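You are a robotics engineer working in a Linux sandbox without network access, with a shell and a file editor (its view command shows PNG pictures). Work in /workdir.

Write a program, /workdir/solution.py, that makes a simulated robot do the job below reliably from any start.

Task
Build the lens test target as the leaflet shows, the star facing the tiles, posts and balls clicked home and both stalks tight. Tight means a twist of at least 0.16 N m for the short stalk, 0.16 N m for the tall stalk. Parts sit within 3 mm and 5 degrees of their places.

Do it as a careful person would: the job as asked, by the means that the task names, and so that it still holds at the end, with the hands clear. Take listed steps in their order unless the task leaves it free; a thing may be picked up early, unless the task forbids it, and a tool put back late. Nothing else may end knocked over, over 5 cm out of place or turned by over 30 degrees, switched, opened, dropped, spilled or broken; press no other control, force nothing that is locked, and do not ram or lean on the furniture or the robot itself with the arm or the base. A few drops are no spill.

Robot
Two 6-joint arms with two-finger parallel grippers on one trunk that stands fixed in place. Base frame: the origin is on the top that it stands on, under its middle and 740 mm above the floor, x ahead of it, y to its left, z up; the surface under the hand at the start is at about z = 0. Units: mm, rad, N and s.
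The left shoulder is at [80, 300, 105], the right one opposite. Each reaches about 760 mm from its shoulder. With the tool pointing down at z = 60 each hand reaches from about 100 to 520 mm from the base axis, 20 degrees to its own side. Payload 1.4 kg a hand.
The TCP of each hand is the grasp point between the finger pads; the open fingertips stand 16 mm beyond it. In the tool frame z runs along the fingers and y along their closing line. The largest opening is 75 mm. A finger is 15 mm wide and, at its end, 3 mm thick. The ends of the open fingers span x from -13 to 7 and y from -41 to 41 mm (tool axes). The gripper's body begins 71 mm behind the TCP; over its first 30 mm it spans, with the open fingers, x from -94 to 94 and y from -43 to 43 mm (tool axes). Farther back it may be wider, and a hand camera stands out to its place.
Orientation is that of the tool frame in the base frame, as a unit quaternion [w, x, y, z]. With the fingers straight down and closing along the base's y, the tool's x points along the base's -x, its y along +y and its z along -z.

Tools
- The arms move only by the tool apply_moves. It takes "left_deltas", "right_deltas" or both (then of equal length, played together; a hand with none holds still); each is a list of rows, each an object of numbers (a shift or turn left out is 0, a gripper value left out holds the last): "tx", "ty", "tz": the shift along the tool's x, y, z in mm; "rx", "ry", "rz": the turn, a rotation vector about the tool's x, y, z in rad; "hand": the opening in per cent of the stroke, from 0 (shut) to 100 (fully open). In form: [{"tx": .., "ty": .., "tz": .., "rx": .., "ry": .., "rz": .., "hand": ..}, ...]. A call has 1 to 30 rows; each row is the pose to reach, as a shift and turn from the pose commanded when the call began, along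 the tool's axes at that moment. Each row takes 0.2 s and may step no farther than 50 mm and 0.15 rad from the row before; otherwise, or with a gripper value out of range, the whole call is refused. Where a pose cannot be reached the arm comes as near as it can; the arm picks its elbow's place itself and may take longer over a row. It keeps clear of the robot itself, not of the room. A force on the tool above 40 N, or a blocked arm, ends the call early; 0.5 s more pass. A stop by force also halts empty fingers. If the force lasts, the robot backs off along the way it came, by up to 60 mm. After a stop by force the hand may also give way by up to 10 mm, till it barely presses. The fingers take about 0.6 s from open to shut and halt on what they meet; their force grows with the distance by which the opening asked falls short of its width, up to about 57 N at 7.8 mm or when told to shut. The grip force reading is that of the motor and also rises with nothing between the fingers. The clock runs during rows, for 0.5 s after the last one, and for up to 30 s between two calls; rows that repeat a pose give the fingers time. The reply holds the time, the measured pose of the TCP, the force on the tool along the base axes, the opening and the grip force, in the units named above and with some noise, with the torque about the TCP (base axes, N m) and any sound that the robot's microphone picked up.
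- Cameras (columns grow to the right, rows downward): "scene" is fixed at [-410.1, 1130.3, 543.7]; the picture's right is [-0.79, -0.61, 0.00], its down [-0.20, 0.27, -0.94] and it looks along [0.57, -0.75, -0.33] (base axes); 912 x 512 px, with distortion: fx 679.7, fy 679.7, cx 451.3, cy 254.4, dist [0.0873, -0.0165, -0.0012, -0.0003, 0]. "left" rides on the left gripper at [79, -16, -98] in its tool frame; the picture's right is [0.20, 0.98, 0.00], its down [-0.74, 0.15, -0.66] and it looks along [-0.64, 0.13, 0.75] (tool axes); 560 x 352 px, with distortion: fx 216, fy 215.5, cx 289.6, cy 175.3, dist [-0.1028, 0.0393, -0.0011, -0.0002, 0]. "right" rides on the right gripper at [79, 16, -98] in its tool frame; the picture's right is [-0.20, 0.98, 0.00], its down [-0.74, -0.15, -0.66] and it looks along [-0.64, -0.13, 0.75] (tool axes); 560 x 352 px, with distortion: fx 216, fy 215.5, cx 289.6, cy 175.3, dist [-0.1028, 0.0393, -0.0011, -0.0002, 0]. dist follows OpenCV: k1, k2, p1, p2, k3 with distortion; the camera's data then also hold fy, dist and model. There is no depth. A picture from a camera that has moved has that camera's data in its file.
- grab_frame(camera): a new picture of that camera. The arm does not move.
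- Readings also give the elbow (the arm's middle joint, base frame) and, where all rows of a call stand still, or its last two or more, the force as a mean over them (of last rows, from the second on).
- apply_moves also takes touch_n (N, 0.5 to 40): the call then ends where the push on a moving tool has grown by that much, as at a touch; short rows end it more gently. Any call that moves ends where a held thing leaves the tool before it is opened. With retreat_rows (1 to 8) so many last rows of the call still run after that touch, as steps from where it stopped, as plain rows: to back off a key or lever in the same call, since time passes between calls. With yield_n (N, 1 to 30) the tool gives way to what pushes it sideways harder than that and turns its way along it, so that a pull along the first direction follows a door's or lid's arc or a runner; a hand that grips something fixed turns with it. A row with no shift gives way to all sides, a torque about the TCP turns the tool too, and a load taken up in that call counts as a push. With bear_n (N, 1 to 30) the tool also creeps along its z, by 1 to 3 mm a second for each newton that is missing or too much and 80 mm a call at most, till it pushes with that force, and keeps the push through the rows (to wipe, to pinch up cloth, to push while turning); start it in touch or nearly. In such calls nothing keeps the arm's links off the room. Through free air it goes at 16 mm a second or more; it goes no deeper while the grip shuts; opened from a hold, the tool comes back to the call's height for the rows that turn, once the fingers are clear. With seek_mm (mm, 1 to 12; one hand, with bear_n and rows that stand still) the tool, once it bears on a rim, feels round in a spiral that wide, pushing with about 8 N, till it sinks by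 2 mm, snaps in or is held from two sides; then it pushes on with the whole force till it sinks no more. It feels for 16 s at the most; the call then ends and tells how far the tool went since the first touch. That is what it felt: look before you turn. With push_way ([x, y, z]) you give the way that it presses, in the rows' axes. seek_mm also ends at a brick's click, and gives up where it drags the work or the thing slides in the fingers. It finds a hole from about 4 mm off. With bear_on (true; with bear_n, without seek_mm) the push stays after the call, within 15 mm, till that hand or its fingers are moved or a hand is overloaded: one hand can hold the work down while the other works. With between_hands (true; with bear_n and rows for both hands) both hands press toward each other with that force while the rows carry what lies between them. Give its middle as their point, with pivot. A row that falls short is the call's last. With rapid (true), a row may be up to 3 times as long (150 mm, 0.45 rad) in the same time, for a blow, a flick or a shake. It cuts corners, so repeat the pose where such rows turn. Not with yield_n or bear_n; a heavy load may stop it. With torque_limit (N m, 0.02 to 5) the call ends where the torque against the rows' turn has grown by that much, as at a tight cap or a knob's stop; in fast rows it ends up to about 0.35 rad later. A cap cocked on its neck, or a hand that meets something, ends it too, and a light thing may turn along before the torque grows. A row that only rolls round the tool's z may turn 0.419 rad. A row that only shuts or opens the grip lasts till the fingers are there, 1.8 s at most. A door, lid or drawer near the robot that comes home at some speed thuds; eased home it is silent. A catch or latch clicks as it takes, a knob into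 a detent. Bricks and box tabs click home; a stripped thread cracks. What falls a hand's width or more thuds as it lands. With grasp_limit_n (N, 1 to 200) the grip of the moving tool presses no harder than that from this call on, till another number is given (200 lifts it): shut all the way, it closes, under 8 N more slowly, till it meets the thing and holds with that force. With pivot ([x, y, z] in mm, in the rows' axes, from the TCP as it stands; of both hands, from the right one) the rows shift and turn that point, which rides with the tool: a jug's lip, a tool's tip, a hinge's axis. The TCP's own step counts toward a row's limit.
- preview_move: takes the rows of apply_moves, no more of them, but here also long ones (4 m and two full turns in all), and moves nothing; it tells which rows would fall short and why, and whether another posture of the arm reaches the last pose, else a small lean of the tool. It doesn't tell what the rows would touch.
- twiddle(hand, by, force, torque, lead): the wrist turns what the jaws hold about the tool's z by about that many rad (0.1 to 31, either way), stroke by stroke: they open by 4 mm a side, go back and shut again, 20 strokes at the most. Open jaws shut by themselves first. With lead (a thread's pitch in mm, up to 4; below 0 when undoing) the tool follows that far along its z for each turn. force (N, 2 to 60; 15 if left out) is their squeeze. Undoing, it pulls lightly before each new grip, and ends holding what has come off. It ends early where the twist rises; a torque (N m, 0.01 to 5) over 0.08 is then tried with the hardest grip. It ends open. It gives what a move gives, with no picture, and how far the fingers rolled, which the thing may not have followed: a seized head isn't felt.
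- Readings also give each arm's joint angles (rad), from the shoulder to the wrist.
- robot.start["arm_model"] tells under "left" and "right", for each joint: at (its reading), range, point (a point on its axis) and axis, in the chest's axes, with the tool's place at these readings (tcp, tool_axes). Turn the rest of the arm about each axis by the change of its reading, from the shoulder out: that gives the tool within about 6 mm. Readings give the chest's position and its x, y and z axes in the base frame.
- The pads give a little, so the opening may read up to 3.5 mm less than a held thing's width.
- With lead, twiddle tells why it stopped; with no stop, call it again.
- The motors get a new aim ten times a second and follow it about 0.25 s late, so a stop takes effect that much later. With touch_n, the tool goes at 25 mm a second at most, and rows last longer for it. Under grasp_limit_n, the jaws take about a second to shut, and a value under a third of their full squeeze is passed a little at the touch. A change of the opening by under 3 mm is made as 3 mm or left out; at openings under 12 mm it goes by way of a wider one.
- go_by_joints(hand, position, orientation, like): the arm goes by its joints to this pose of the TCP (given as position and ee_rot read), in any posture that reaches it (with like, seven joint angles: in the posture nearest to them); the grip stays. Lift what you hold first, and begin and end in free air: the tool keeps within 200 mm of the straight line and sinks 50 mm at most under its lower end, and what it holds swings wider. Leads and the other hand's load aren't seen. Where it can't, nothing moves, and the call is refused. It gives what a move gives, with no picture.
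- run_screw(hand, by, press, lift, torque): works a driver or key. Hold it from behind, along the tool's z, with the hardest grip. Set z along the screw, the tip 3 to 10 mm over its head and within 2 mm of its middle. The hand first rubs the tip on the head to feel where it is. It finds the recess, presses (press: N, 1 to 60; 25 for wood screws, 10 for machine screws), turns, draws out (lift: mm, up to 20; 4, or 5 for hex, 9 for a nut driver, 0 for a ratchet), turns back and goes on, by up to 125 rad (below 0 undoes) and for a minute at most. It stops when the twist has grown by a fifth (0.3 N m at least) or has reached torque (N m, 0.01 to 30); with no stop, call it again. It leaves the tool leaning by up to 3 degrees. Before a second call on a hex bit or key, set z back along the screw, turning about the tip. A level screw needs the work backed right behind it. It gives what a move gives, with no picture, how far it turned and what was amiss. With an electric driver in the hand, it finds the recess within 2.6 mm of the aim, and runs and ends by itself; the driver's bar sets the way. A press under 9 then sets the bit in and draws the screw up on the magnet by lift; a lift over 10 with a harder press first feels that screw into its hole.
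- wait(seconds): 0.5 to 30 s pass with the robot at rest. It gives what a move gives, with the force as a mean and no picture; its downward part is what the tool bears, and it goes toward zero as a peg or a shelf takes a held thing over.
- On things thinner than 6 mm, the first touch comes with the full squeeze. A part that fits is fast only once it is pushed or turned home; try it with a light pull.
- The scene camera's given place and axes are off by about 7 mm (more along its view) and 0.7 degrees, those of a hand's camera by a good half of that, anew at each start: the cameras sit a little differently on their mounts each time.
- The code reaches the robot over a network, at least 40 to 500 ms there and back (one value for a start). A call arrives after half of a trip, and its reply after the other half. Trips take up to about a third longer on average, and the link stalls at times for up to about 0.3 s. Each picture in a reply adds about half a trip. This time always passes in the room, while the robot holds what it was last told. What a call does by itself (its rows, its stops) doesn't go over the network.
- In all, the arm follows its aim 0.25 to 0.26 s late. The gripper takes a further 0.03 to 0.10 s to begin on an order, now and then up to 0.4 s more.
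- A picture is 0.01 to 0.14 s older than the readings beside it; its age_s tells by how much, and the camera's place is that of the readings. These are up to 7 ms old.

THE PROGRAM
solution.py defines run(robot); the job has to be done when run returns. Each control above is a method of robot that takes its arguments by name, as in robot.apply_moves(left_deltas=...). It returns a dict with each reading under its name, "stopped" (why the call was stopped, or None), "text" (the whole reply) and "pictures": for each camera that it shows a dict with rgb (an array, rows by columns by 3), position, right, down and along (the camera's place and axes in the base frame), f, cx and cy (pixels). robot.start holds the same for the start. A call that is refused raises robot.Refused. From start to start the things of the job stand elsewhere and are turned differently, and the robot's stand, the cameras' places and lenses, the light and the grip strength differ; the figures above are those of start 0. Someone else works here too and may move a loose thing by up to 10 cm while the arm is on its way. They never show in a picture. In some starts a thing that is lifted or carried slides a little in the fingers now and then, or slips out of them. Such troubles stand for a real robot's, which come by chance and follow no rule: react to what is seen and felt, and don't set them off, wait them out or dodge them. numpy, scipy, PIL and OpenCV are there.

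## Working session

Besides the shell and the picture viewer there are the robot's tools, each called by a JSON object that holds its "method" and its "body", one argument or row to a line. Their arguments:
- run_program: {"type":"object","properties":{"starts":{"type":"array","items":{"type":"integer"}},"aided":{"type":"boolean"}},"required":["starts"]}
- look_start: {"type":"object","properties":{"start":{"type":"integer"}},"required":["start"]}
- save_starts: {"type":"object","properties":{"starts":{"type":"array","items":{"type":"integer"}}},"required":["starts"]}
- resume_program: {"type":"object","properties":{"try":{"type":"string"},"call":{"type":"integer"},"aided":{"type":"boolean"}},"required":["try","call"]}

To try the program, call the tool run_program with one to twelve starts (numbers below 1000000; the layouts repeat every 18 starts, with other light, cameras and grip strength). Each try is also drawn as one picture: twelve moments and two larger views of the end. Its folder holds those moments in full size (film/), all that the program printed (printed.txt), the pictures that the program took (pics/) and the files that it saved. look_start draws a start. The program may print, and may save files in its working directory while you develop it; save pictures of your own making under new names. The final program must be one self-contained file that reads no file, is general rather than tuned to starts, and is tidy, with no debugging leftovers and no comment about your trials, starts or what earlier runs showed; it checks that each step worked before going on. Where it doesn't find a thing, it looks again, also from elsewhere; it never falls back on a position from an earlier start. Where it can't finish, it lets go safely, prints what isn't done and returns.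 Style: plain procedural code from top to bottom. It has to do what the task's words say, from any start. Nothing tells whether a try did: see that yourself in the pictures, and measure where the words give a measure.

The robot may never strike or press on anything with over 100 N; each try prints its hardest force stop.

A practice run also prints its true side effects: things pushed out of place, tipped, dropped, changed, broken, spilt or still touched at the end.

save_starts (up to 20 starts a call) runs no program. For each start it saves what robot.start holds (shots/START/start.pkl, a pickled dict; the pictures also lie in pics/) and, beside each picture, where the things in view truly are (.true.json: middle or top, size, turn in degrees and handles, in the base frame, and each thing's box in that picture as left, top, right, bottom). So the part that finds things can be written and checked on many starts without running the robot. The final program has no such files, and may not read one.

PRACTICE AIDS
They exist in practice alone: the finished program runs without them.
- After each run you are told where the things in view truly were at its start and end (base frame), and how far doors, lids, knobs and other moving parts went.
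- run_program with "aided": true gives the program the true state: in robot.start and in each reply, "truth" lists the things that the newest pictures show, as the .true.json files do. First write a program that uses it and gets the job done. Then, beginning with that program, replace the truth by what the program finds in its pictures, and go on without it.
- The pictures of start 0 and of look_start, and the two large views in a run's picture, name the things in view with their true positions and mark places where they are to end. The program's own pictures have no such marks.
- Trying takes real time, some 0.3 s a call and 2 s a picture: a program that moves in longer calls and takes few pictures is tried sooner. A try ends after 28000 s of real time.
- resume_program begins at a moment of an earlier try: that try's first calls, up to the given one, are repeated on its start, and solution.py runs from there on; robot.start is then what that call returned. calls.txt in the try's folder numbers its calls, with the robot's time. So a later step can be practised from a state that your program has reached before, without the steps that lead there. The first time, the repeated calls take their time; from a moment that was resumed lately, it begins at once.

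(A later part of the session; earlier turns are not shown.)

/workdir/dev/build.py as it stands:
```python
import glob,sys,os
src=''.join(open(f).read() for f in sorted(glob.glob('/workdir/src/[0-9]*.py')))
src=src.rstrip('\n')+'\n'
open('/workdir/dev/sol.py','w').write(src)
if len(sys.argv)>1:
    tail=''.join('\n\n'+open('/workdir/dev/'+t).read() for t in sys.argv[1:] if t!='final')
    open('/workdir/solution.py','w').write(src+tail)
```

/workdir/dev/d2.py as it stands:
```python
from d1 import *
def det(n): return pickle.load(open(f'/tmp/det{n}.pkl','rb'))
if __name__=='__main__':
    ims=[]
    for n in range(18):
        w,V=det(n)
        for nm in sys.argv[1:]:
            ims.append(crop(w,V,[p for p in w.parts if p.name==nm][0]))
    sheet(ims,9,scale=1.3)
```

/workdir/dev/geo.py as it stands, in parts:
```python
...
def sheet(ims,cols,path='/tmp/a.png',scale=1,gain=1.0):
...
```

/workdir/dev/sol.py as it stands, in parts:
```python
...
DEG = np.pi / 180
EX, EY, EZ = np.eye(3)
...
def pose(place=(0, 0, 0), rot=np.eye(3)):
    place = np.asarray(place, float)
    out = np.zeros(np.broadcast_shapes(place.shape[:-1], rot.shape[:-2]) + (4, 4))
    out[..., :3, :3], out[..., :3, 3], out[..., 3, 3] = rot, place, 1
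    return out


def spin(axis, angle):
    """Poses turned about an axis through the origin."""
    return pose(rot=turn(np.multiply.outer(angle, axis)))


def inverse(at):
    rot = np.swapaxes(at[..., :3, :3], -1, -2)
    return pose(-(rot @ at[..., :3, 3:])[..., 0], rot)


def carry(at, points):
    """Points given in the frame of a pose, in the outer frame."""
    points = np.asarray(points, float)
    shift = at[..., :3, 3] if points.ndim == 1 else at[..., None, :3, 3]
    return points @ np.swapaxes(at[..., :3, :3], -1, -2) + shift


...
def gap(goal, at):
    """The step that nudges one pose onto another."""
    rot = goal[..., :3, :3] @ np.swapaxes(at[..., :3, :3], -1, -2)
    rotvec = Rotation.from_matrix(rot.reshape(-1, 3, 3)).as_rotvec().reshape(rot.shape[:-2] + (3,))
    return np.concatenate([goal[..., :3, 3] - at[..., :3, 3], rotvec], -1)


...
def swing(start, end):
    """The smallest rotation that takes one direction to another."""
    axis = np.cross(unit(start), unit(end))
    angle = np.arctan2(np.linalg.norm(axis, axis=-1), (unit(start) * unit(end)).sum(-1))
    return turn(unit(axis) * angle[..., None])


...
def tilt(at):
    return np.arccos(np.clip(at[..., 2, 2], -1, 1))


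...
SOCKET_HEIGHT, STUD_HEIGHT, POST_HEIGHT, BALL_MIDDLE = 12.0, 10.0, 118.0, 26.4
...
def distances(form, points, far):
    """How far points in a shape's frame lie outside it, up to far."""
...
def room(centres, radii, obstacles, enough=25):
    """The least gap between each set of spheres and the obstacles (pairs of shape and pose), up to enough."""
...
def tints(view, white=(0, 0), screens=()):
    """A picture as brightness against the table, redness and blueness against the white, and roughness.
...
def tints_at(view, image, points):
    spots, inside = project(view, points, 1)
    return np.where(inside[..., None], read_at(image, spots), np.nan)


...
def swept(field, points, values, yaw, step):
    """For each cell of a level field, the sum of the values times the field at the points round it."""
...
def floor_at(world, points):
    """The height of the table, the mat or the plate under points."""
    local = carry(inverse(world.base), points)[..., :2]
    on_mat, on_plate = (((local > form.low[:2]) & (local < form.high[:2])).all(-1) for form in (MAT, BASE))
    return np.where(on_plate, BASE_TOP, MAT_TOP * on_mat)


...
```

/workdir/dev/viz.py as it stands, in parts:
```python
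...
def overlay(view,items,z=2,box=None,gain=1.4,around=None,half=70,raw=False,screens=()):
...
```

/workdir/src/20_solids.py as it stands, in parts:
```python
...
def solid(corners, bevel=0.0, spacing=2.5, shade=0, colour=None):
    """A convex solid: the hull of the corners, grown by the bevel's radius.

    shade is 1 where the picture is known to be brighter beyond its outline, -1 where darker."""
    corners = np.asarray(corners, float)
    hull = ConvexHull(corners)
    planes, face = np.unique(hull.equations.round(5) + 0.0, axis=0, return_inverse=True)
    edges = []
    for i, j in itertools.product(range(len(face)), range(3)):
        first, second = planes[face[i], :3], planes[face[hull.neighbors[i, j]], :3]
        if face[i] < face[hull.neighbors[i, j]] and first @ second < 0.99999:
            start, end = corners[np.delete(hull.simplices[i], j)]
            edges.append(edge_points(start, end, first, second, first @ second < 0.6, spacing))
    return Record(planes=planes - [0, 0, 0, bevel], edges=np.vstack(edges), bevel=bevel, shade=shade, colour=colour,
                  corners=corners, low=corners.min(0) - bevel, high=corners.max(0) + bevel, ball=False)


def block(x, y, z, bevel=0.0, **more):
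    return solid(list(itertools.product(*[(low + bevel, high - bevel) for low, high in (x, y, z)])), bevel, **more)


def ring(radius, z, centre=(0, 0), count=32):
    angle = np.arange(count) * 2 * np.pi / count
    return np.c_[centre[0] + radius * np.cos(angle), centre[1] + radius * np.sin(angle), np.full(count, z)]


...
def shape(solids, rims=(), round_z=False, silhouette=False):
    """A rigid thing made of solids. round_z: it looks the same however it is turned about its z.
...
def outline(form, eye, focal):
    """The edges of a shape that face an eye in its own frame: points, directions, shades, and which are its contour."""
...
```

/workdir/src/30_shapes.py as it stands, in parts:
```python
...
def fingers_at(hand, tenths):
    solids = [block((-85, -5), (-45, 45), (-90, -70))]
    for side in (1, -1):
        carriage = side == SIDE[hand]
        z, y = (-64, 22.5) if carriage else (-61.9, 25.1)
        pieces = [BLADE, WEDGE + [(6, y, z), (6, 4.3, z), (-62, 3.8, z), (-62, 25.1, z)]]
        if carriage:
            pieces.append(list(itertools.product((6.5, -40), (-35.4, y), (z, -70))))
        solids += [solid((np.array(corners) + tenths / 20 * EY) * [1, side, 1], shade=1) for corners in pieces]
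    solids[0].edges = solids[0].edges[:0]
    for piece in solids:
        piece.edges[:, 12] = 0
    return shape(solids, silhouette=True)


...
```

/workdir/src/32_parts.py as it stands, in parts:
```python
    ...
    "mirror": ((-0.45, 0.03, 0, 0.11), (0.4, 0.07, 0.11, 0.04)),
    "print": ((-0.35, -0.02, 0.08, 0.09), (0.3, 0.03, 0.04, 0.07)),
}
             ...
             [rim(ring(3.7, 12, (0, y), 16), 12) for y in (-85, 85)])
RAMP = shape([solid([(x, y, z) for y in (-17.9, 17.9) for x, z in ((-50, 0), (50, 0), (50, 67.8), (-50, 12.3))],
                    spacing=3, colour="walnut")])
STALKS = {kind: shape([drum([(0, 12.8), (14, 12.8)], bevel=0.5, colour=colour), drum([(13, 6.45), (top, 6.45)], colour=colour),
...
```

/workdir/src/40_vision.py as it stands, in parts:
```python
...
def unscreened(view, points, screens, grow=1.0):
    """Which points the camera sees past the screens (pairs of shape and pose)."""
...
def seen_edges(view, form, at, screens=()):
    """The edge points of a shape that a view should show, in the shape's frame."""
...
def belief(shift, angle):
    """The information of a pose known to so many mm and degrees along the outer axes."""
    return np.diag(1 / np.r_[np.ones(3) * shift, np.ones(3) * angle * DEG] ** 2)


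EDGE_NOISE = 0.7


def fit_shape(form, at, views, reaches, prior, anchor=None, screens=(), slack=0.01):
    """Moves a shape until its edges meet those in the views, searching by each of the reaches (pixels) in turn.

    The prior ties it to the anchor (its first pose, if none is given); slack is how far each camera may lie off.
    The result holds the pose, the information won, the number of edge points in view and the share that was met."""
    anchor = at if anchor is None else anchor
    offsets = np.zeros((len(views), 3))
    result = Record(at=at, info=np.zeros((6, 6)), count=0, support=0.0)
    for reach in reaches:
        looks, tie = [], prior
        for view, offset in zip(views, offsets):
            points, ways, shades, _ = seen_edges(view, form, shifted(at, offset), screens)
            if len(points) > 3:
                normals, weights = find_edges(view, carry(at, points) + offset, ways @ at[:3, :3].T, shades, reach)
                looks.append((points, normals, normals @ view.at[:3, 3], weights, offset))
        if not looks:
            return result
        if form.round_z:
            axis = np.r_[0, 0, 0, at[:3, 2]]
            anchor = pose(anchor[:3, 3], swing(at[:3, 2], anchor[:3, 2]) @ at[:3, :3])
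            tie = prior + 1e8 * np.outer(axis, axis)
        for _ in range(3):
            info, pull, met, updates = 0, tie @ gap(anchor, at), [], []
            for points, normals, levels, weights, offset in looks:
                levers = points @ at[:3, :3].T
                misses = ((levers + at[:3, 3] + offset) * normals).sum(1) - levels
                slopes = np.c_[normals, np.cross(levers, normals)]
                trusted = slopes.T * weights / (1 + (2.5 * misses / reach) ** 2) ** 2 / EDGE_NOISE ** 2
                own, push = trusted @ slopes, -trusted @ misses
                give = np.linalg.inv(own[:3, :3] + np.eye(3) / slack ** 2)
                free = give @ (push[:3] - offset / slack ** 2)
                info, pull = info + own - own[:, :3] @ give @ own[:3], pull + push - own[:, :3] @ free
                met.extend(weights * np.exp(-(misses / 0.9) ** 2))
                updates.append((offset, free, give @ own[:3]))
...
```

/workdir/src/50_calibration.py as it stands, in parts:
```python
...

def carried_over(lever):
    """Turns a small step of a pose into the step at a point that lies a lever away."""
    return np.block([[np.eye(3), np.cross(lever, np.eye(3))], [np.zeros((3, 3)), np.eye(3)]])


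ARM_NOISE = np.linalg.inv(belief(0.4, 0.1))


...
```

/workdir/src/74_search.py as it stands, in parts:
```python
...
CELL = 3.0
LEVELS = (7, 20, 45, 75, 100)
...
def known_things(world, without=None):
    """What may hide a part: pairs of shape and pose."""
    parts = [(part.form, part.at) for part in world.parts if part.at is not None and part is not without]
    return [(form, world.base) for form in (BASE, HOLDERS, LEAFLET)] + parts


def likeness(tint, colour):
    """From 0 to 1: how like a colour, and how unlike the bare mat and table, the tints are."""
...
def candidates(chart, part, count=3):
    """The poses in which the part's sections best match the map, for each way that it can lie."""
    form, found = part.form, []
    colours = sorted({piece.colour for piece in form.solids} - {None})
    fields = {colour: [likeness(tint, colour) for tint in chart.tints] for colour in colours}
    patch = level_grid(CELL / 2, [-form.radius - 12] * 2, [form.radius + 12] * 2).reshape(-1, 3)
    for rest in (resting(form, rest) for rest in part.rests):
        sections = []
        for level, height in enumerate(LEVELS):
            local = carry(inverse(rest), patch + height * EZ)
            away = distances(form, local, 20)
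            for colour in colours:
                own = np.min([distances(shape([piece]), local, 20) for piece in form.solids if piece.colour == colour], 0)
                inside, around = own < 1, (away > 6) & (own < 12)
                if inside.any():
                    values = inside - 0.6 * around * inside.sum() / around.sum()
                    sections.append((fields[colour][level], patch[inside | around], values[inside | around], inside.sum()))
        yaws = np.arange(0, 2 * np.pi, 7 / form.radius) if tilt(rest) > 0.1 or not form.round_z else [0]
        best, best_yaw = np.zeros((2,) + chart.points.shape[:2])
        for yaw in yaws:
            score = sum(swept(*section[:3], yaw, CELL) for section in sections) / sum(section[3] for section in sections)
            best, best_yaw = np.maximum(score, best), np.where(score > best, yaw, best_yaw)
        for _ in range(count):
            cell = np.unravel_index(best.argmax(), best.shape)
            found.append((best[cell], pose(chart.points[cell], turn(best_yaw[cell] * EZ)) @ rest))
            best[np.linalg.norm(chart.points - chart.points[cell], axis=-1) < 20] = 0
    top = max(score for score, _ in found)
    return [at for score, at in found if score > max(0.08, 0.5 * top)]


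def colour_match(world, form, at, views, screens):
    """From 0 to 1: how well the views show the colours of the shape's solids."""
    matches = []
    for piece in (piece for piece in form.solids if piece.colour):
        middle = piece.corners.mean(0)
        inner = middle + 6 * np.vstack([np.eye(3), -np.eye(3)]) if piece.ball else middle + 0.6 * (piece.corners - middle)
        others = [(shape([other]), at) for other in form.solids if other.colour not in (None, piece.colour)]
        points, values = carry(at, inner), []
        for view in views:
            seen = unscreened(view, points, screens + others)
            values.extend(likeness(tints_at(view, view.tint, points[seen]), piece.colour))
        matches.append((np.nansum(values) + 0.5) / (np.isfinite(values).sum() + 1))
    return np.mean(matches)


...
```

View /tmp/a.png

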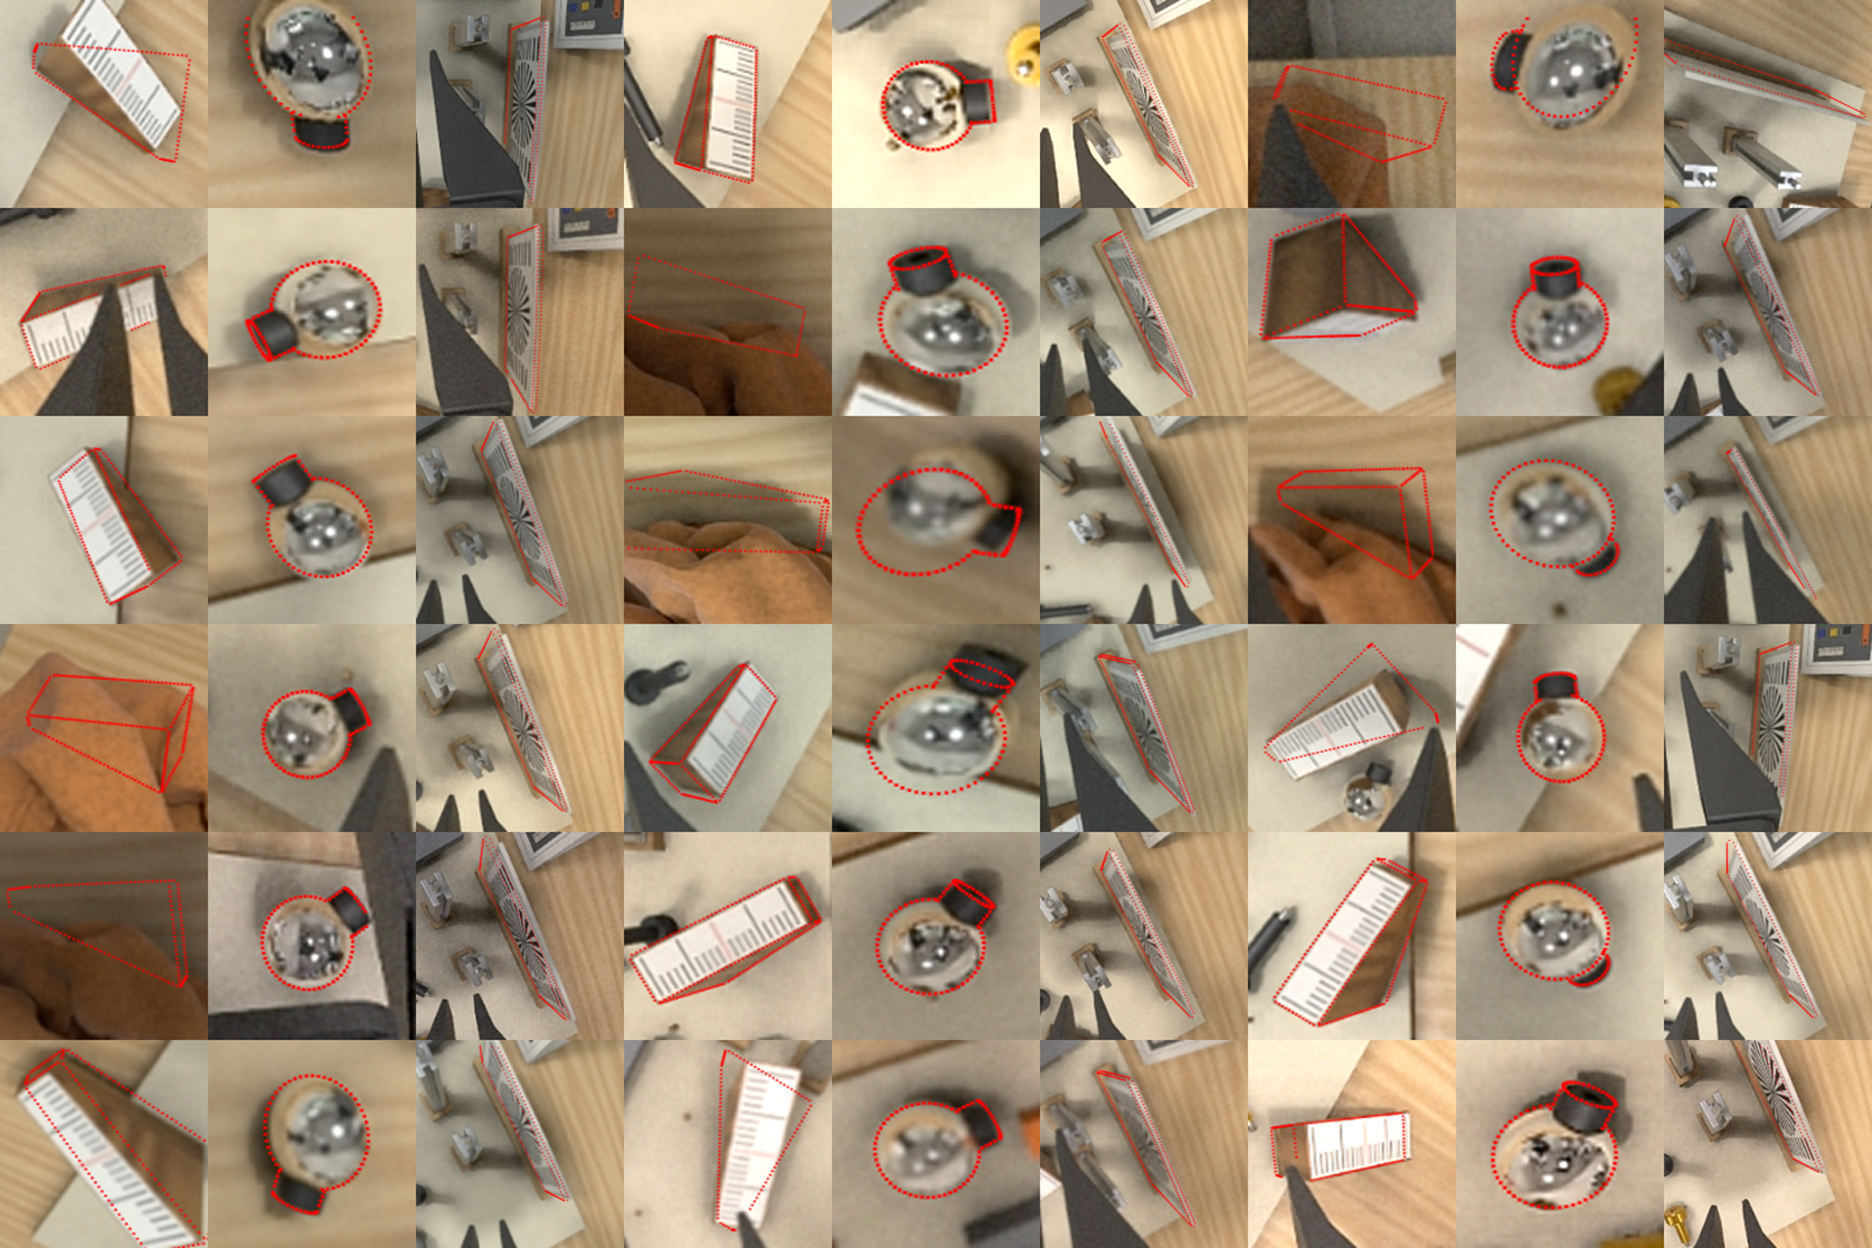

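```bash
cd /workdir/dev; python3 - <<'E'
p='../src/32_parts.py';s=open(p).read()
s=s.replace('''RAMP = shape([solid([(x, y, z) for y in (-17.9, 17.9) for x, z in ((-50, 0), (50, 0), (50, 67.8), (-50, 12.3))],
                    spacing=3, colour="walnut")])''','''RAMP = shape([prism([(-50, 0), (50, 0), (50, 67.8), (-50, 12.3)], 17.9, spacing=3),
              prism([(-30, 0), (50, 0), (50, 42)], 17.8, spacing=None, colour="walnut"),
              prism([(-49, 12.3), (-42, 9), (49, 58), (49, 66.8)], 15, spacing=None, colour="scale")])''')
s=s.replace('''    "print":''','''    "scale": ((0.05, -0.01, 0.07, 0.09), (0.35, 0.05, 0.07, 0.08)),
    "print":''')
open(p,'w').write(s)
p='../src/20_solids.py';s=open(p).read()
s=s.replace('''    shade is 1 where the picture is known to be brighter beyond its outline, -1 where darker."""''','''    Edge points lie spacing apart (None: it has none). shade is 1 where the picture is known to be brighter
    beyond its outline."""''')
s=s.replace('''    edges = []
    for i, j in itertools.product(range(len(face)), range(3)):''','''    edges = [np.zeros((0, 13))]
    for i, j in itertools.product(range(len(face)), range(3)) if spacing else ():''')
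s=s.replace('''def ring(''','''def prism(section, half_width, **more):
    """A solid with the same section in x and z all along y."""
    return solid([(x, y, z) for y in (-half_width, half_width) for x, z in section], **more)


def ring(''')
open(p,'w').write(s)
p='../src/30_shapes.py';s=open(p).read()
s=s.replace("solids = [block((-85, -5), (-45, 45), (-90, -70))]","solids = [block((-85, -5), (-45, 45), (-90, -70), spacing=None)]").replace("    solids[0].edges = solids[0].edges[:0]\n","")
open(p,'w').write(s)
p='../src/74_search.py';s=open(p).read()
s=s.replace('''        sections = []
        for level, height in enumerate(LEVELS):
            local = carry(inverse(rest), patch + height * EZ)
            away = distances(form, local, 20)
            for colour in colours:
                own = np.min([distances(shape([piece]), local, 20) for piece in form.solids if piece.colour == colour], 0)
                inside, around = own < 1, (away > 6) & (own < 12)
                if inside.any():
                    values = inside - 0.6 * around * inside.sum() / around.sum()
                    sections.append((fields[colour][level], patch[inside | around], values[inside | around], inside.sum()))
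''','''        local = carry(inverse(rest), np.concatenate([patch + height * EZ for height in LEVELS]))
        away, sections = distances(form, local, 20).reshape(len(LEVELS), -1), []
        for colour in colours:
            own = distances(shape([piece for piece in form.solids if piece.colour == colour]), local, 20).reshape(away.shape)
            inside, around = own < 1, (away > 6) & (own < 14)
            values = (inside / (inside.sum() + 1) - 0.6 * around / (around.sum() + 1)) / len(colours)
            sections += [(field, patch[row != 0], row[row != 0]) for field, row in zip(fields[colour], values) if row.any()]
''')
s=s.replace("score = sum(swept(*section[:3], yaw, CELL) for section in sections) / sum(section[3] for section in sections)","score = sum(swept(*section, yaw, CELL) for section in sections)")
open(p,'w').write(s)
E
python3 build.py
export OMP_NUM_THREADS=1 OPENBLAS_NUM_THREADS=1; (python3 d1.py 0 1 2 3 4 5 6 7 8 > /tmp/o1 2>&1 &  python3 d1.py 9 10 11 12 13 14 15 16 17 > /tmp/o2 2>&1; wait); cat /tmp/o1 /tmp/o2 | awk -F', ' '{print $1,$4,"|",$15,$16,$17,$18}'; python3 d2.py ramp "grey ball"
```

```text
0 33s ripo 59/52 rara 60/80 | tast 85/93 t95 shst 75/85 t101 grba 94/90 t76 miba 61/62 t78
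1 31s ripo 78/45 rara 67/81 | tast 82/91 t95 shst 76/72 grba 85/73 t76 miba 70/78 t75
2 35s ripo 69/46 rara 54/87 d12 | tast 75/87 shst 74/72 grba 83/86 t76 miba 43/50 t77
3 34s ripo 56/50 rara 61/84 | tast 80/91 t95 shst 75/73 grba 67/73 miba 66/77 t76
4 35s ripo 70/34 d12 rara 62/80 | tast 71/84 shst 74/76 grba 83/92 t75 miba 71/72 t76
5 34s ripo 63/53 rara 54/80 | tast 77/84 t89 shst 79/74 grba 84/90 t76 miba 69/81 t76
6 34s ripo 62/52 rara 43/80 | tast 70/90 shst 76/90 t101 grba 85/90 t76 miba 72/77 t77
7 35s ripo 60/39 rara 55/74 | tast 74/94 t95 shst 66/84 t102 grba 78/92 t76 miba 87/50 d145 t76
8 35s ripo 51/43 rara 47/74 | tast 62/91 t95 shst 64/71 grba 61/69 miba 60/77 t74
9 34s ripo 63/55 rara 62/80 | tast 74/85 shst 78/70 grba 84/94 t76 miba 74/80 t78
10 31s ripo 64/48 rara 63/83 | tast 72/86 shst 76/76 t100 grba 86/87 t76 miba 62/73 t75
11 36s ripo 58/45 rara 58/80 | tast 73/86 shst 75/81 t102 grba 88/93 t76 miba 50/77 t78
12 34s ripo 74/47 rara 42/79 | tast 86/92 t95 shst 81/83 t101 grba 77/78 t76 miba 78/62 t77
13 34s ripo 70/57 rara 53/83 | tast 75/84 shst 71/75 t101 grba 89/86 t76 miba 73/72 t76
14 34s ripo 64/46 rara 67/80 | tast 81/90 t95 shst 78/73 grba 82/70 t18 miba 75/86 t75
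15 34s ripo 58/47 rara 62/79 | tast 69/90 shst 75/72 grba 85/91 t76 miba 71/64 t76
16 34s ripo 55/38 rara 53/74 | tast 76/82 t95 shst 63/76 t102 grba 81/85 t77 miba 70/75 t76
17 35s ripo 74/45 rara 49/72 d13 | tast 76/90 shst 74/65 t100 grba 89/76 t76 miba 78/68 t76
```

View /tmp/a.png

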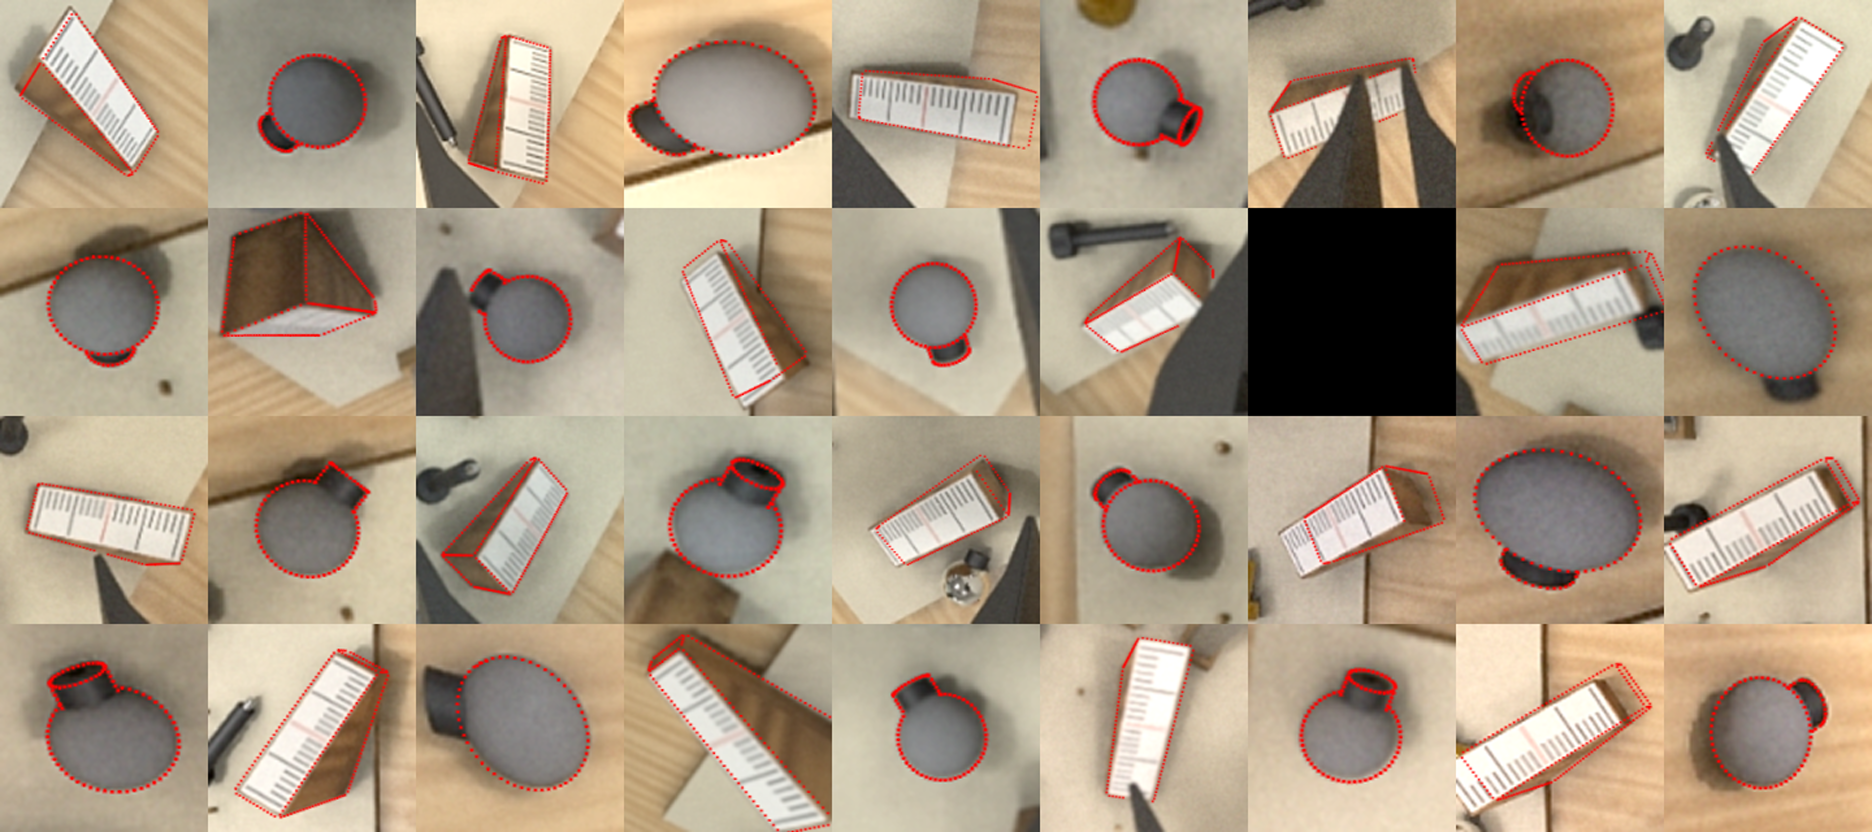

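```bash
cd /workdir/dev; python3 - <<'E'
p='../src/40_vision.py';s=open(p).read()
s=s.replace('''        looks, tie = [], prior
''','''        looks = []
''')
s=s.replace('''            anchor = pose(anchor[:3, 3], swing(at[:3, 2], anchor[:3, 2]) @ at[:3, :3])
            tie = prior + 1e8 * np.outer(axis, axis)
        for _ in range(3):
            info, pull, met, updates = 0, tie @ gap(anchor, at), [], []
''','''            anchor = pose(anchor[:3, 3], swing(at[:3, 2], anchor[:3, 2]) @ at[:3, :3])
        for _ in range(3):
            lever = carried_over(at[:3, :3] @ form.centre)
            tie = lever.T @ prior @ lever + (1e8 * np.outer(axis, axis) if form.round_z else 0)
            pull = lever.T @ prior @ gap(anchor @ pose(form.centre), at @ pose(form.centre))
            info, met, updates = 0, [], []
''').replace("The prior ties it to the anchor","The prior ties its middle to the anchor")
s=s.replace('''EDGE_NOISE = 0.7
''','''def carried_over(lever):
    """Turns a small step of a pose into the step at a point that lies a lever away."""
    return np.block([[np.eye(3), np.cross(lever, np.eye(3))], [np.zeros((3, 3)), np.eye(3)]])


EDGE_NOISE = 0.7
''')
open(p,'w').write(s)
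p='../src/50_calibration.py';s=open(p).read()
s=s.replace('''def carried_over(lever):
    """Turns a small step of a pose into the step at a point that lies a lever away."""
    return np.block([[np.eye(3), np.cross(lever, np.eye(3))], [np.zeros((3, 3)), np.eye(3)]])


''','')
open(p,'w').write(s)
p='../src/74_search.py';s=open(p).read()
s=s[:s.index('def colour_match')]+'''def colour_match(form, at, views, screens):
    """From 0 to 1: how well the views show the colours of the shape's solids, and show them nowhere round it."""
    matches, spills = [], [0.0]
    painted = [piece for piece in form.solids if piece.colour]
    for piece in painted:
        middle = piece.corners.mean(0)
        inner = middle + 6 * np.vstack([np.eye(3), -np.eye(3)]) if piece.ball else middle + 0.6 * (piece.corners - middle)
        others = [(shape([other]), at) for other in painted if other.colour != piece.colour]
        points, values = carry(at, inner), []
        for view in views:
            values.extend(likeness(tints_at(view, view.tint, points[unscreened(view, points, screens + others)]), piece.colour))
        matches.append((np.nansum(values) + 0.5) / (np.isfinite(values).sum() + 1))
    for view in views:
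        points, ways, _, contour = seen_edges(view, form, at, screens)
        points, ways = carry(at, points[contour]), ways[contour] @ at[:3, :3].T
        beyond = points + np.cross(ways, view.at[:3, 3] - points) * 3.5 / view.lens[0]
        tint = tints_at(view, view.tint, beyond[unscreened(view, beyond, screens + [(form, at)], 0)])
        spills.extend(np.max([likeness(tint, piece.colour) for piece in painted], 0))
    return np.mean(matches) * (1 - np.nanmean(spills)) ** 2


def best_views(world, views, form, at, screens, count):
    """The views that show a shape largest."""
    sizes = [len(seen_edges(view, form, at, screens)[0]) / np.linalg.norm(view.at[:3, 3] - carry(at, form.centre)) ** 2
             for view in views]
    chosen = [views[index] for index in np.argsort(sizes)[::-1][:count] if sizes[index] > 0.2 * max(sizes)]
    for view in chosen:
        if not hasattr(view, "tint"):
            view.tint = tints(view, world.arms[view.hand].white)
    return chosen


def variants(part, at):
    """The poses that a coarse search cannot tell from this one."""
    if part.kind == "ramp":
        return at @ pose(np.outer((-12, -6, 0, 6, 12), EX))
    steps = {"tile": (0, 30, 60), "ball": range(0, 360, 36) if tilt(at) > 0.5 else (0,), "post": (0, 45, 90, 135)}
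    middle = pose(carry(at, BALL_MIDDLE * EZ if part.kind == "ball" else part.form.centre))
    return middle @ spin(EZ, np.array(steps.get(part.kind, (0,))) * DEG) @ inverse(middle) @ at


def appraise(world, part, starts, views, reaches=(7, 5, 3, 2), slack=1.2):
    """Fits a part from several first poses. Gives the result whose edges and colours agree best, with that score."""
    screens, best = known_things(world, part), Record(score=0.0)
    for start in starts:
        near = best_views(world, views, part.form, start, screens, 5)
        for at in variants(part, start) if near else ():
            result = fit_shape(part.form, at, near, reaches, belief((6, 6, 4), (5, 5, 15)), None, screens, slack)
            if result.support > best.score and room(carry(result.at, part.form.centre)[None], np.zeros(1), screens) > 0:
                result.colour = colour_match(part.form, result.at, near, screens)
                result.score = result.support * (0.2 + 0.8 * result.colour) * result.count / (result.count + 20)
                best = result if result.score > best.score else best
    return best
'''
open(p,'w').write(s)
E
python3 build.py
export OMP_NUM_THREADS=1 OPENBLAS_NUM_THREADS=1; (python3 d1.py 0 1 2 3 4 5 6 7 8 > /tmp/o1 2>&1 &  python3 d1.py 9 10 11 12 13 14 15 16 17 > /tmp/o2 2>&1; wait); cat /tmp/o1 /tmp/o2 | awk -F', ' '{print $1,$4,"|",$15,$16,$17,$18}'; cat /tmp/o1 /tmp/o2 | grep -o "[a-z]* [0-9/]* \(d[0-9]*\|t[4-9][0-9]\)" | grep "ti \|rara"; python3 d2.py ramp "grey ball" "mirror ball"
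```

```text
0 36s ripo 59/22 rara 64/63 | tast 85/75 t95 shst 75/80 t101 grba 94/79 t76 miba 61/51 t78
1 36s ripo 78/24 rara 67/60 | tast 82/67 t95 shst 76/52 grba 85/69 t76 miba 69/53 t75
2 37s ripo 69/22 rara 68/67 | tast 75/66 shst 74/58 grba 83/62 t76 miba 18/21 t68
3 37s ripo 56/19 rara 61/56 | tast 80/79 t95 shst 75/54 grba 68/66 miba 66/47 t76
4 35s ripo 70/17 d12 rara 62/65 | tast 71/69 shst 74/56 grba 83/64 t75 miba 71/44 t76
5 36s ripo 63/20 rara 57/66 | tast 76/78 t89 shst 79/59 grba 84/63 t76 miba 69/61 t76
6 35s ripo 62/20 rara 53/54 | tast 70/62 shst 76/81 t101 grba 85/74 t76 miba 72/50 t77
7 37s ripo 57/21 rara 55/59 | tast 74/67 t95 shst 66/79 t102 grba 78/69 t76 miba 35/56 t86
8 36s ripo 51/16 rara 56/47 | tast 67/75 t95 shst 64/53 grba 62/61 miba 60/55 t74
9 36s ripo 64/23 rara 66/56 | tast 74/66 shst 78/52 grba 84/78 t76 miba 74/49 t78
10 37s ripo 64/21 rara 68/65 | tast 72/72 shst 76/69 t100 grba 86/71 t76 miba 62/50 t75
11 37s ripo 58/18 rara 59/61 | tast 73/63 shst 74/79 t102 grba 89/72 t76 miba 50/43 t78
12 37s ripo 74/22 rara 52/52 | tast 86/79 t95 shst 81/77 t101 grba 77/75 t76 miba 78/39 t77
13 35s ripo 70/27 rara 65/58 | tast 75/57 shst 71/72 t101 grba 89/72 t76 miba 73/41 t76
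14 34s ripo 63/17 rara 67/57 | tast 81/74 t95 shst 78/62 grba 83/64 t18 miba 75/53 t75
15 34s ripo 58/16 rara 62/63 | tast 69/63 shst 75/59 grba 85/77 t76 miba 71/49 t76
16 34s ripo 55/13 rara 62/57 | tast 76/78 t95 shst 63/61 t102 grba 82/74 t77 miba 70/44 t75
17 36s ripo 61/28 rara 50/40 d14 | tast 76/63 shst 74/61 t100 grba 89/73 t76 miba 78/39 t76
blti 46/77 d12
rara 58/55 d23
grti 46/56 t85
rara 50/40 d14
```

View /tmp/a.png

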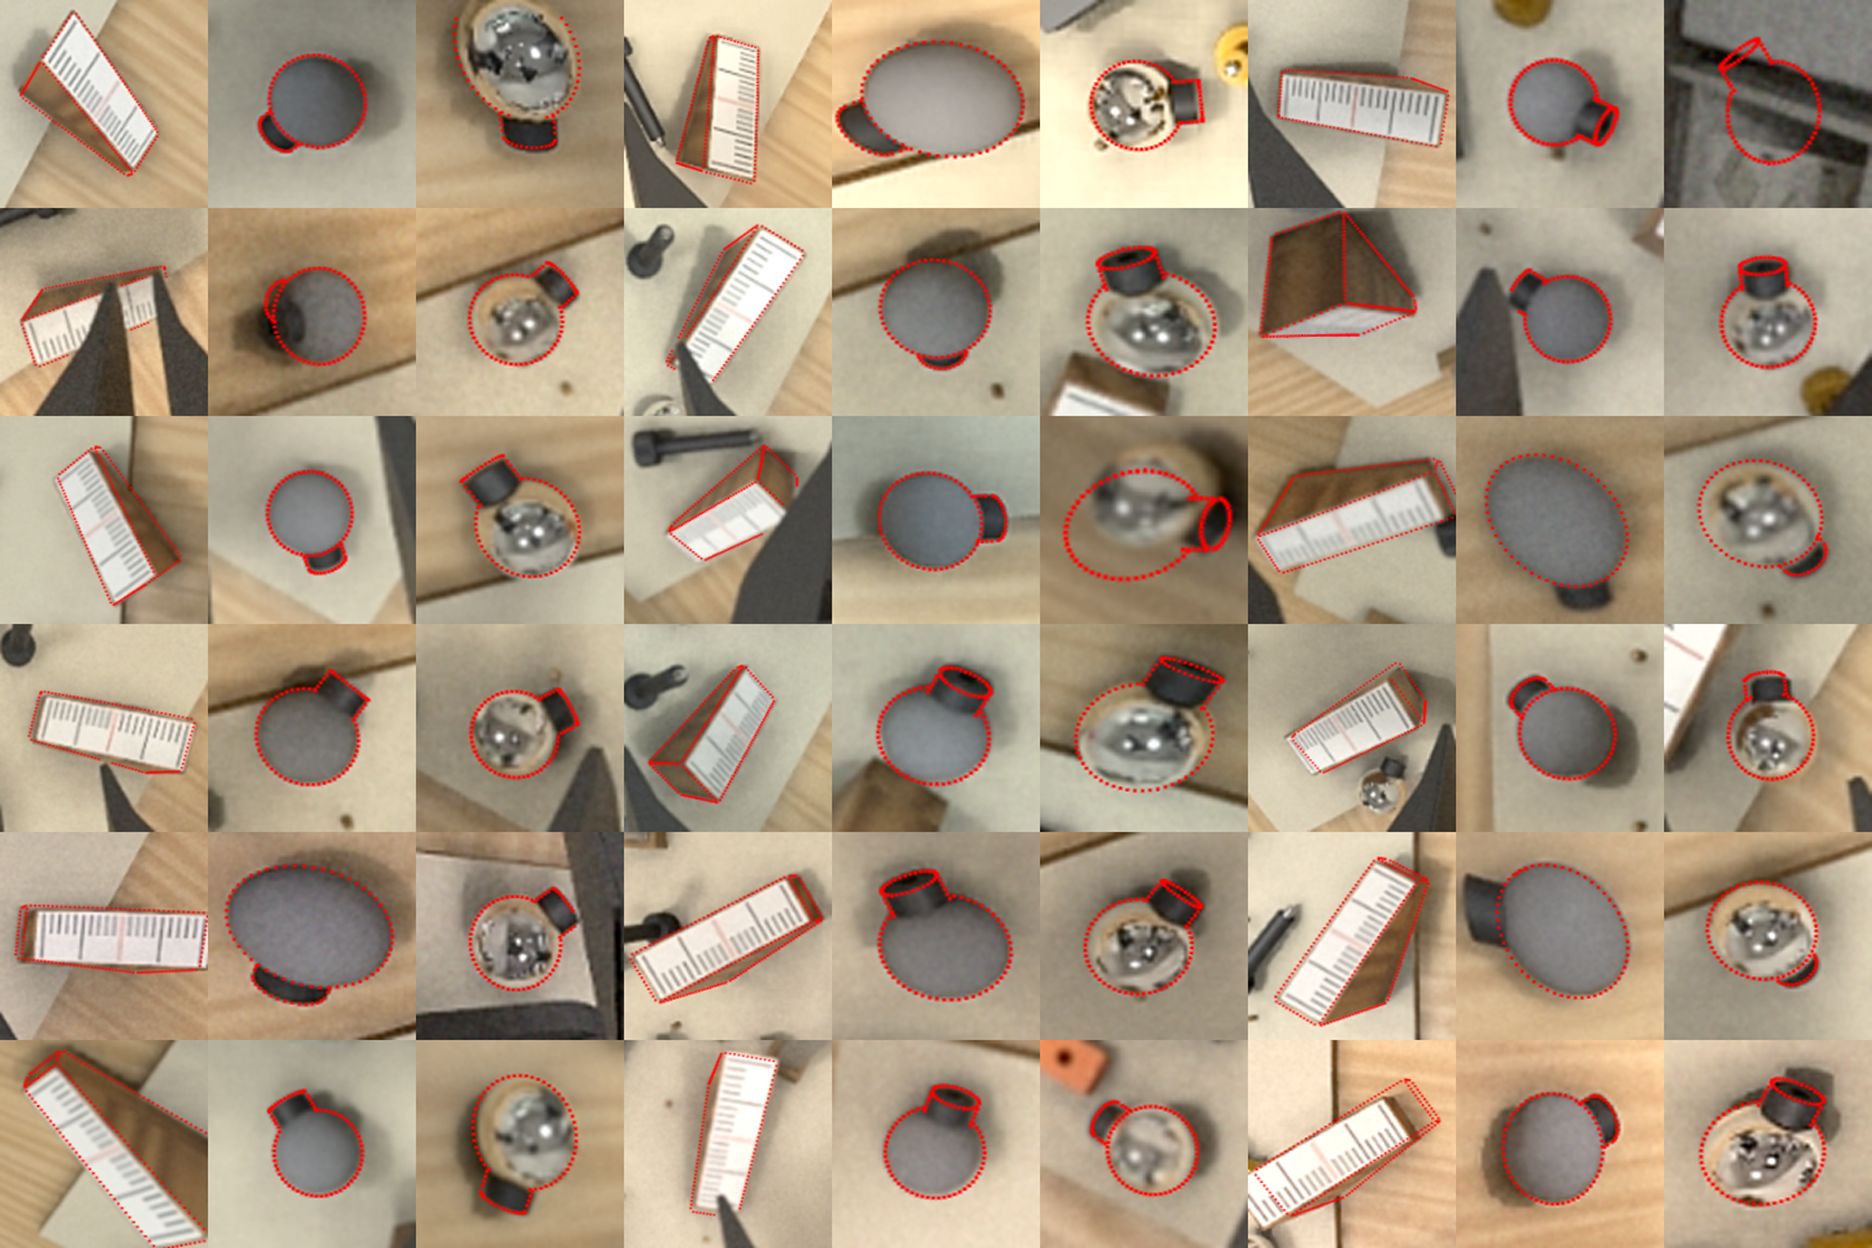

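```bash
cd /workdir/dev; cat > d3.py <<'E'
from d2 import *
ims=[]
for n,nm,c in((3,'grey ball',None),(14,'grey ball',None),(2,'mirror ball',(52,-485,19)),(7,'mirror ball',None),(16,'grey tile',None),(1,'black tile',None),(8,'rail',None)):
    w,V=det(n);p=[p for p in w.parts if p.name==nm][0]
    if c: p.at=pose(c)@pose([0,0,-22])
    c=carry(p.at,p.form.centre);print(n,nm,c,floor_at(w,c))
    vs=best_views(w,V,p.form,p.at,known_things(w,p),5);print([ (v.hand[0],[i for i in range(20) if V[i] is v][0]%10) for v in vs])
    row=[cv2.resize(overlay(v,[(p.form,p.at)],z=2,around=c,half=45 if nm!='rail' else 120),(180,180)) for v in vs]
    ims+=row+[0*row[0]]*(5-len(row))
sheet(ims,10)
E
python3 d3.py
```

```text
3 grey ball [152.48 -39.02  15.  ] 0.0
[('r', 0), ('l', 8), ('l', 0), ('r', 1), ('l', 1)]
14 grey ball [  84.19 -145.73   14.87] 0.0
[('r', 0), ('l', 8), ('r', 3), ('r', 2), ('r', 1)]
2 mirror ball [  52.   -485.     19.67] 0.0
[('r', 7), ('r', 9), ('r', 4)]
7 mirror ball [  13.09 -129.56   20.14] 0.0
[('r', 3), ('r', 1), ('l', 8), ('r', 5), ('r', 2)]
16 grey tile [123.12 182.51   8.65] 0.0
[('l', 0), ('r', 8), ('l', 3), ('l', 1), ('l', 2)]
1 black tile [514.65 255.26   9.27] 0.0
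[('l', 1), ('l', 2), ('l', 9), ('l', 5), ('l', 8)]
8 rail [149.99  10.15  13.77] 0.0
[('l', 0), ('l', 1), ('r', 0), ('r', 1), ('r', 8)]
```

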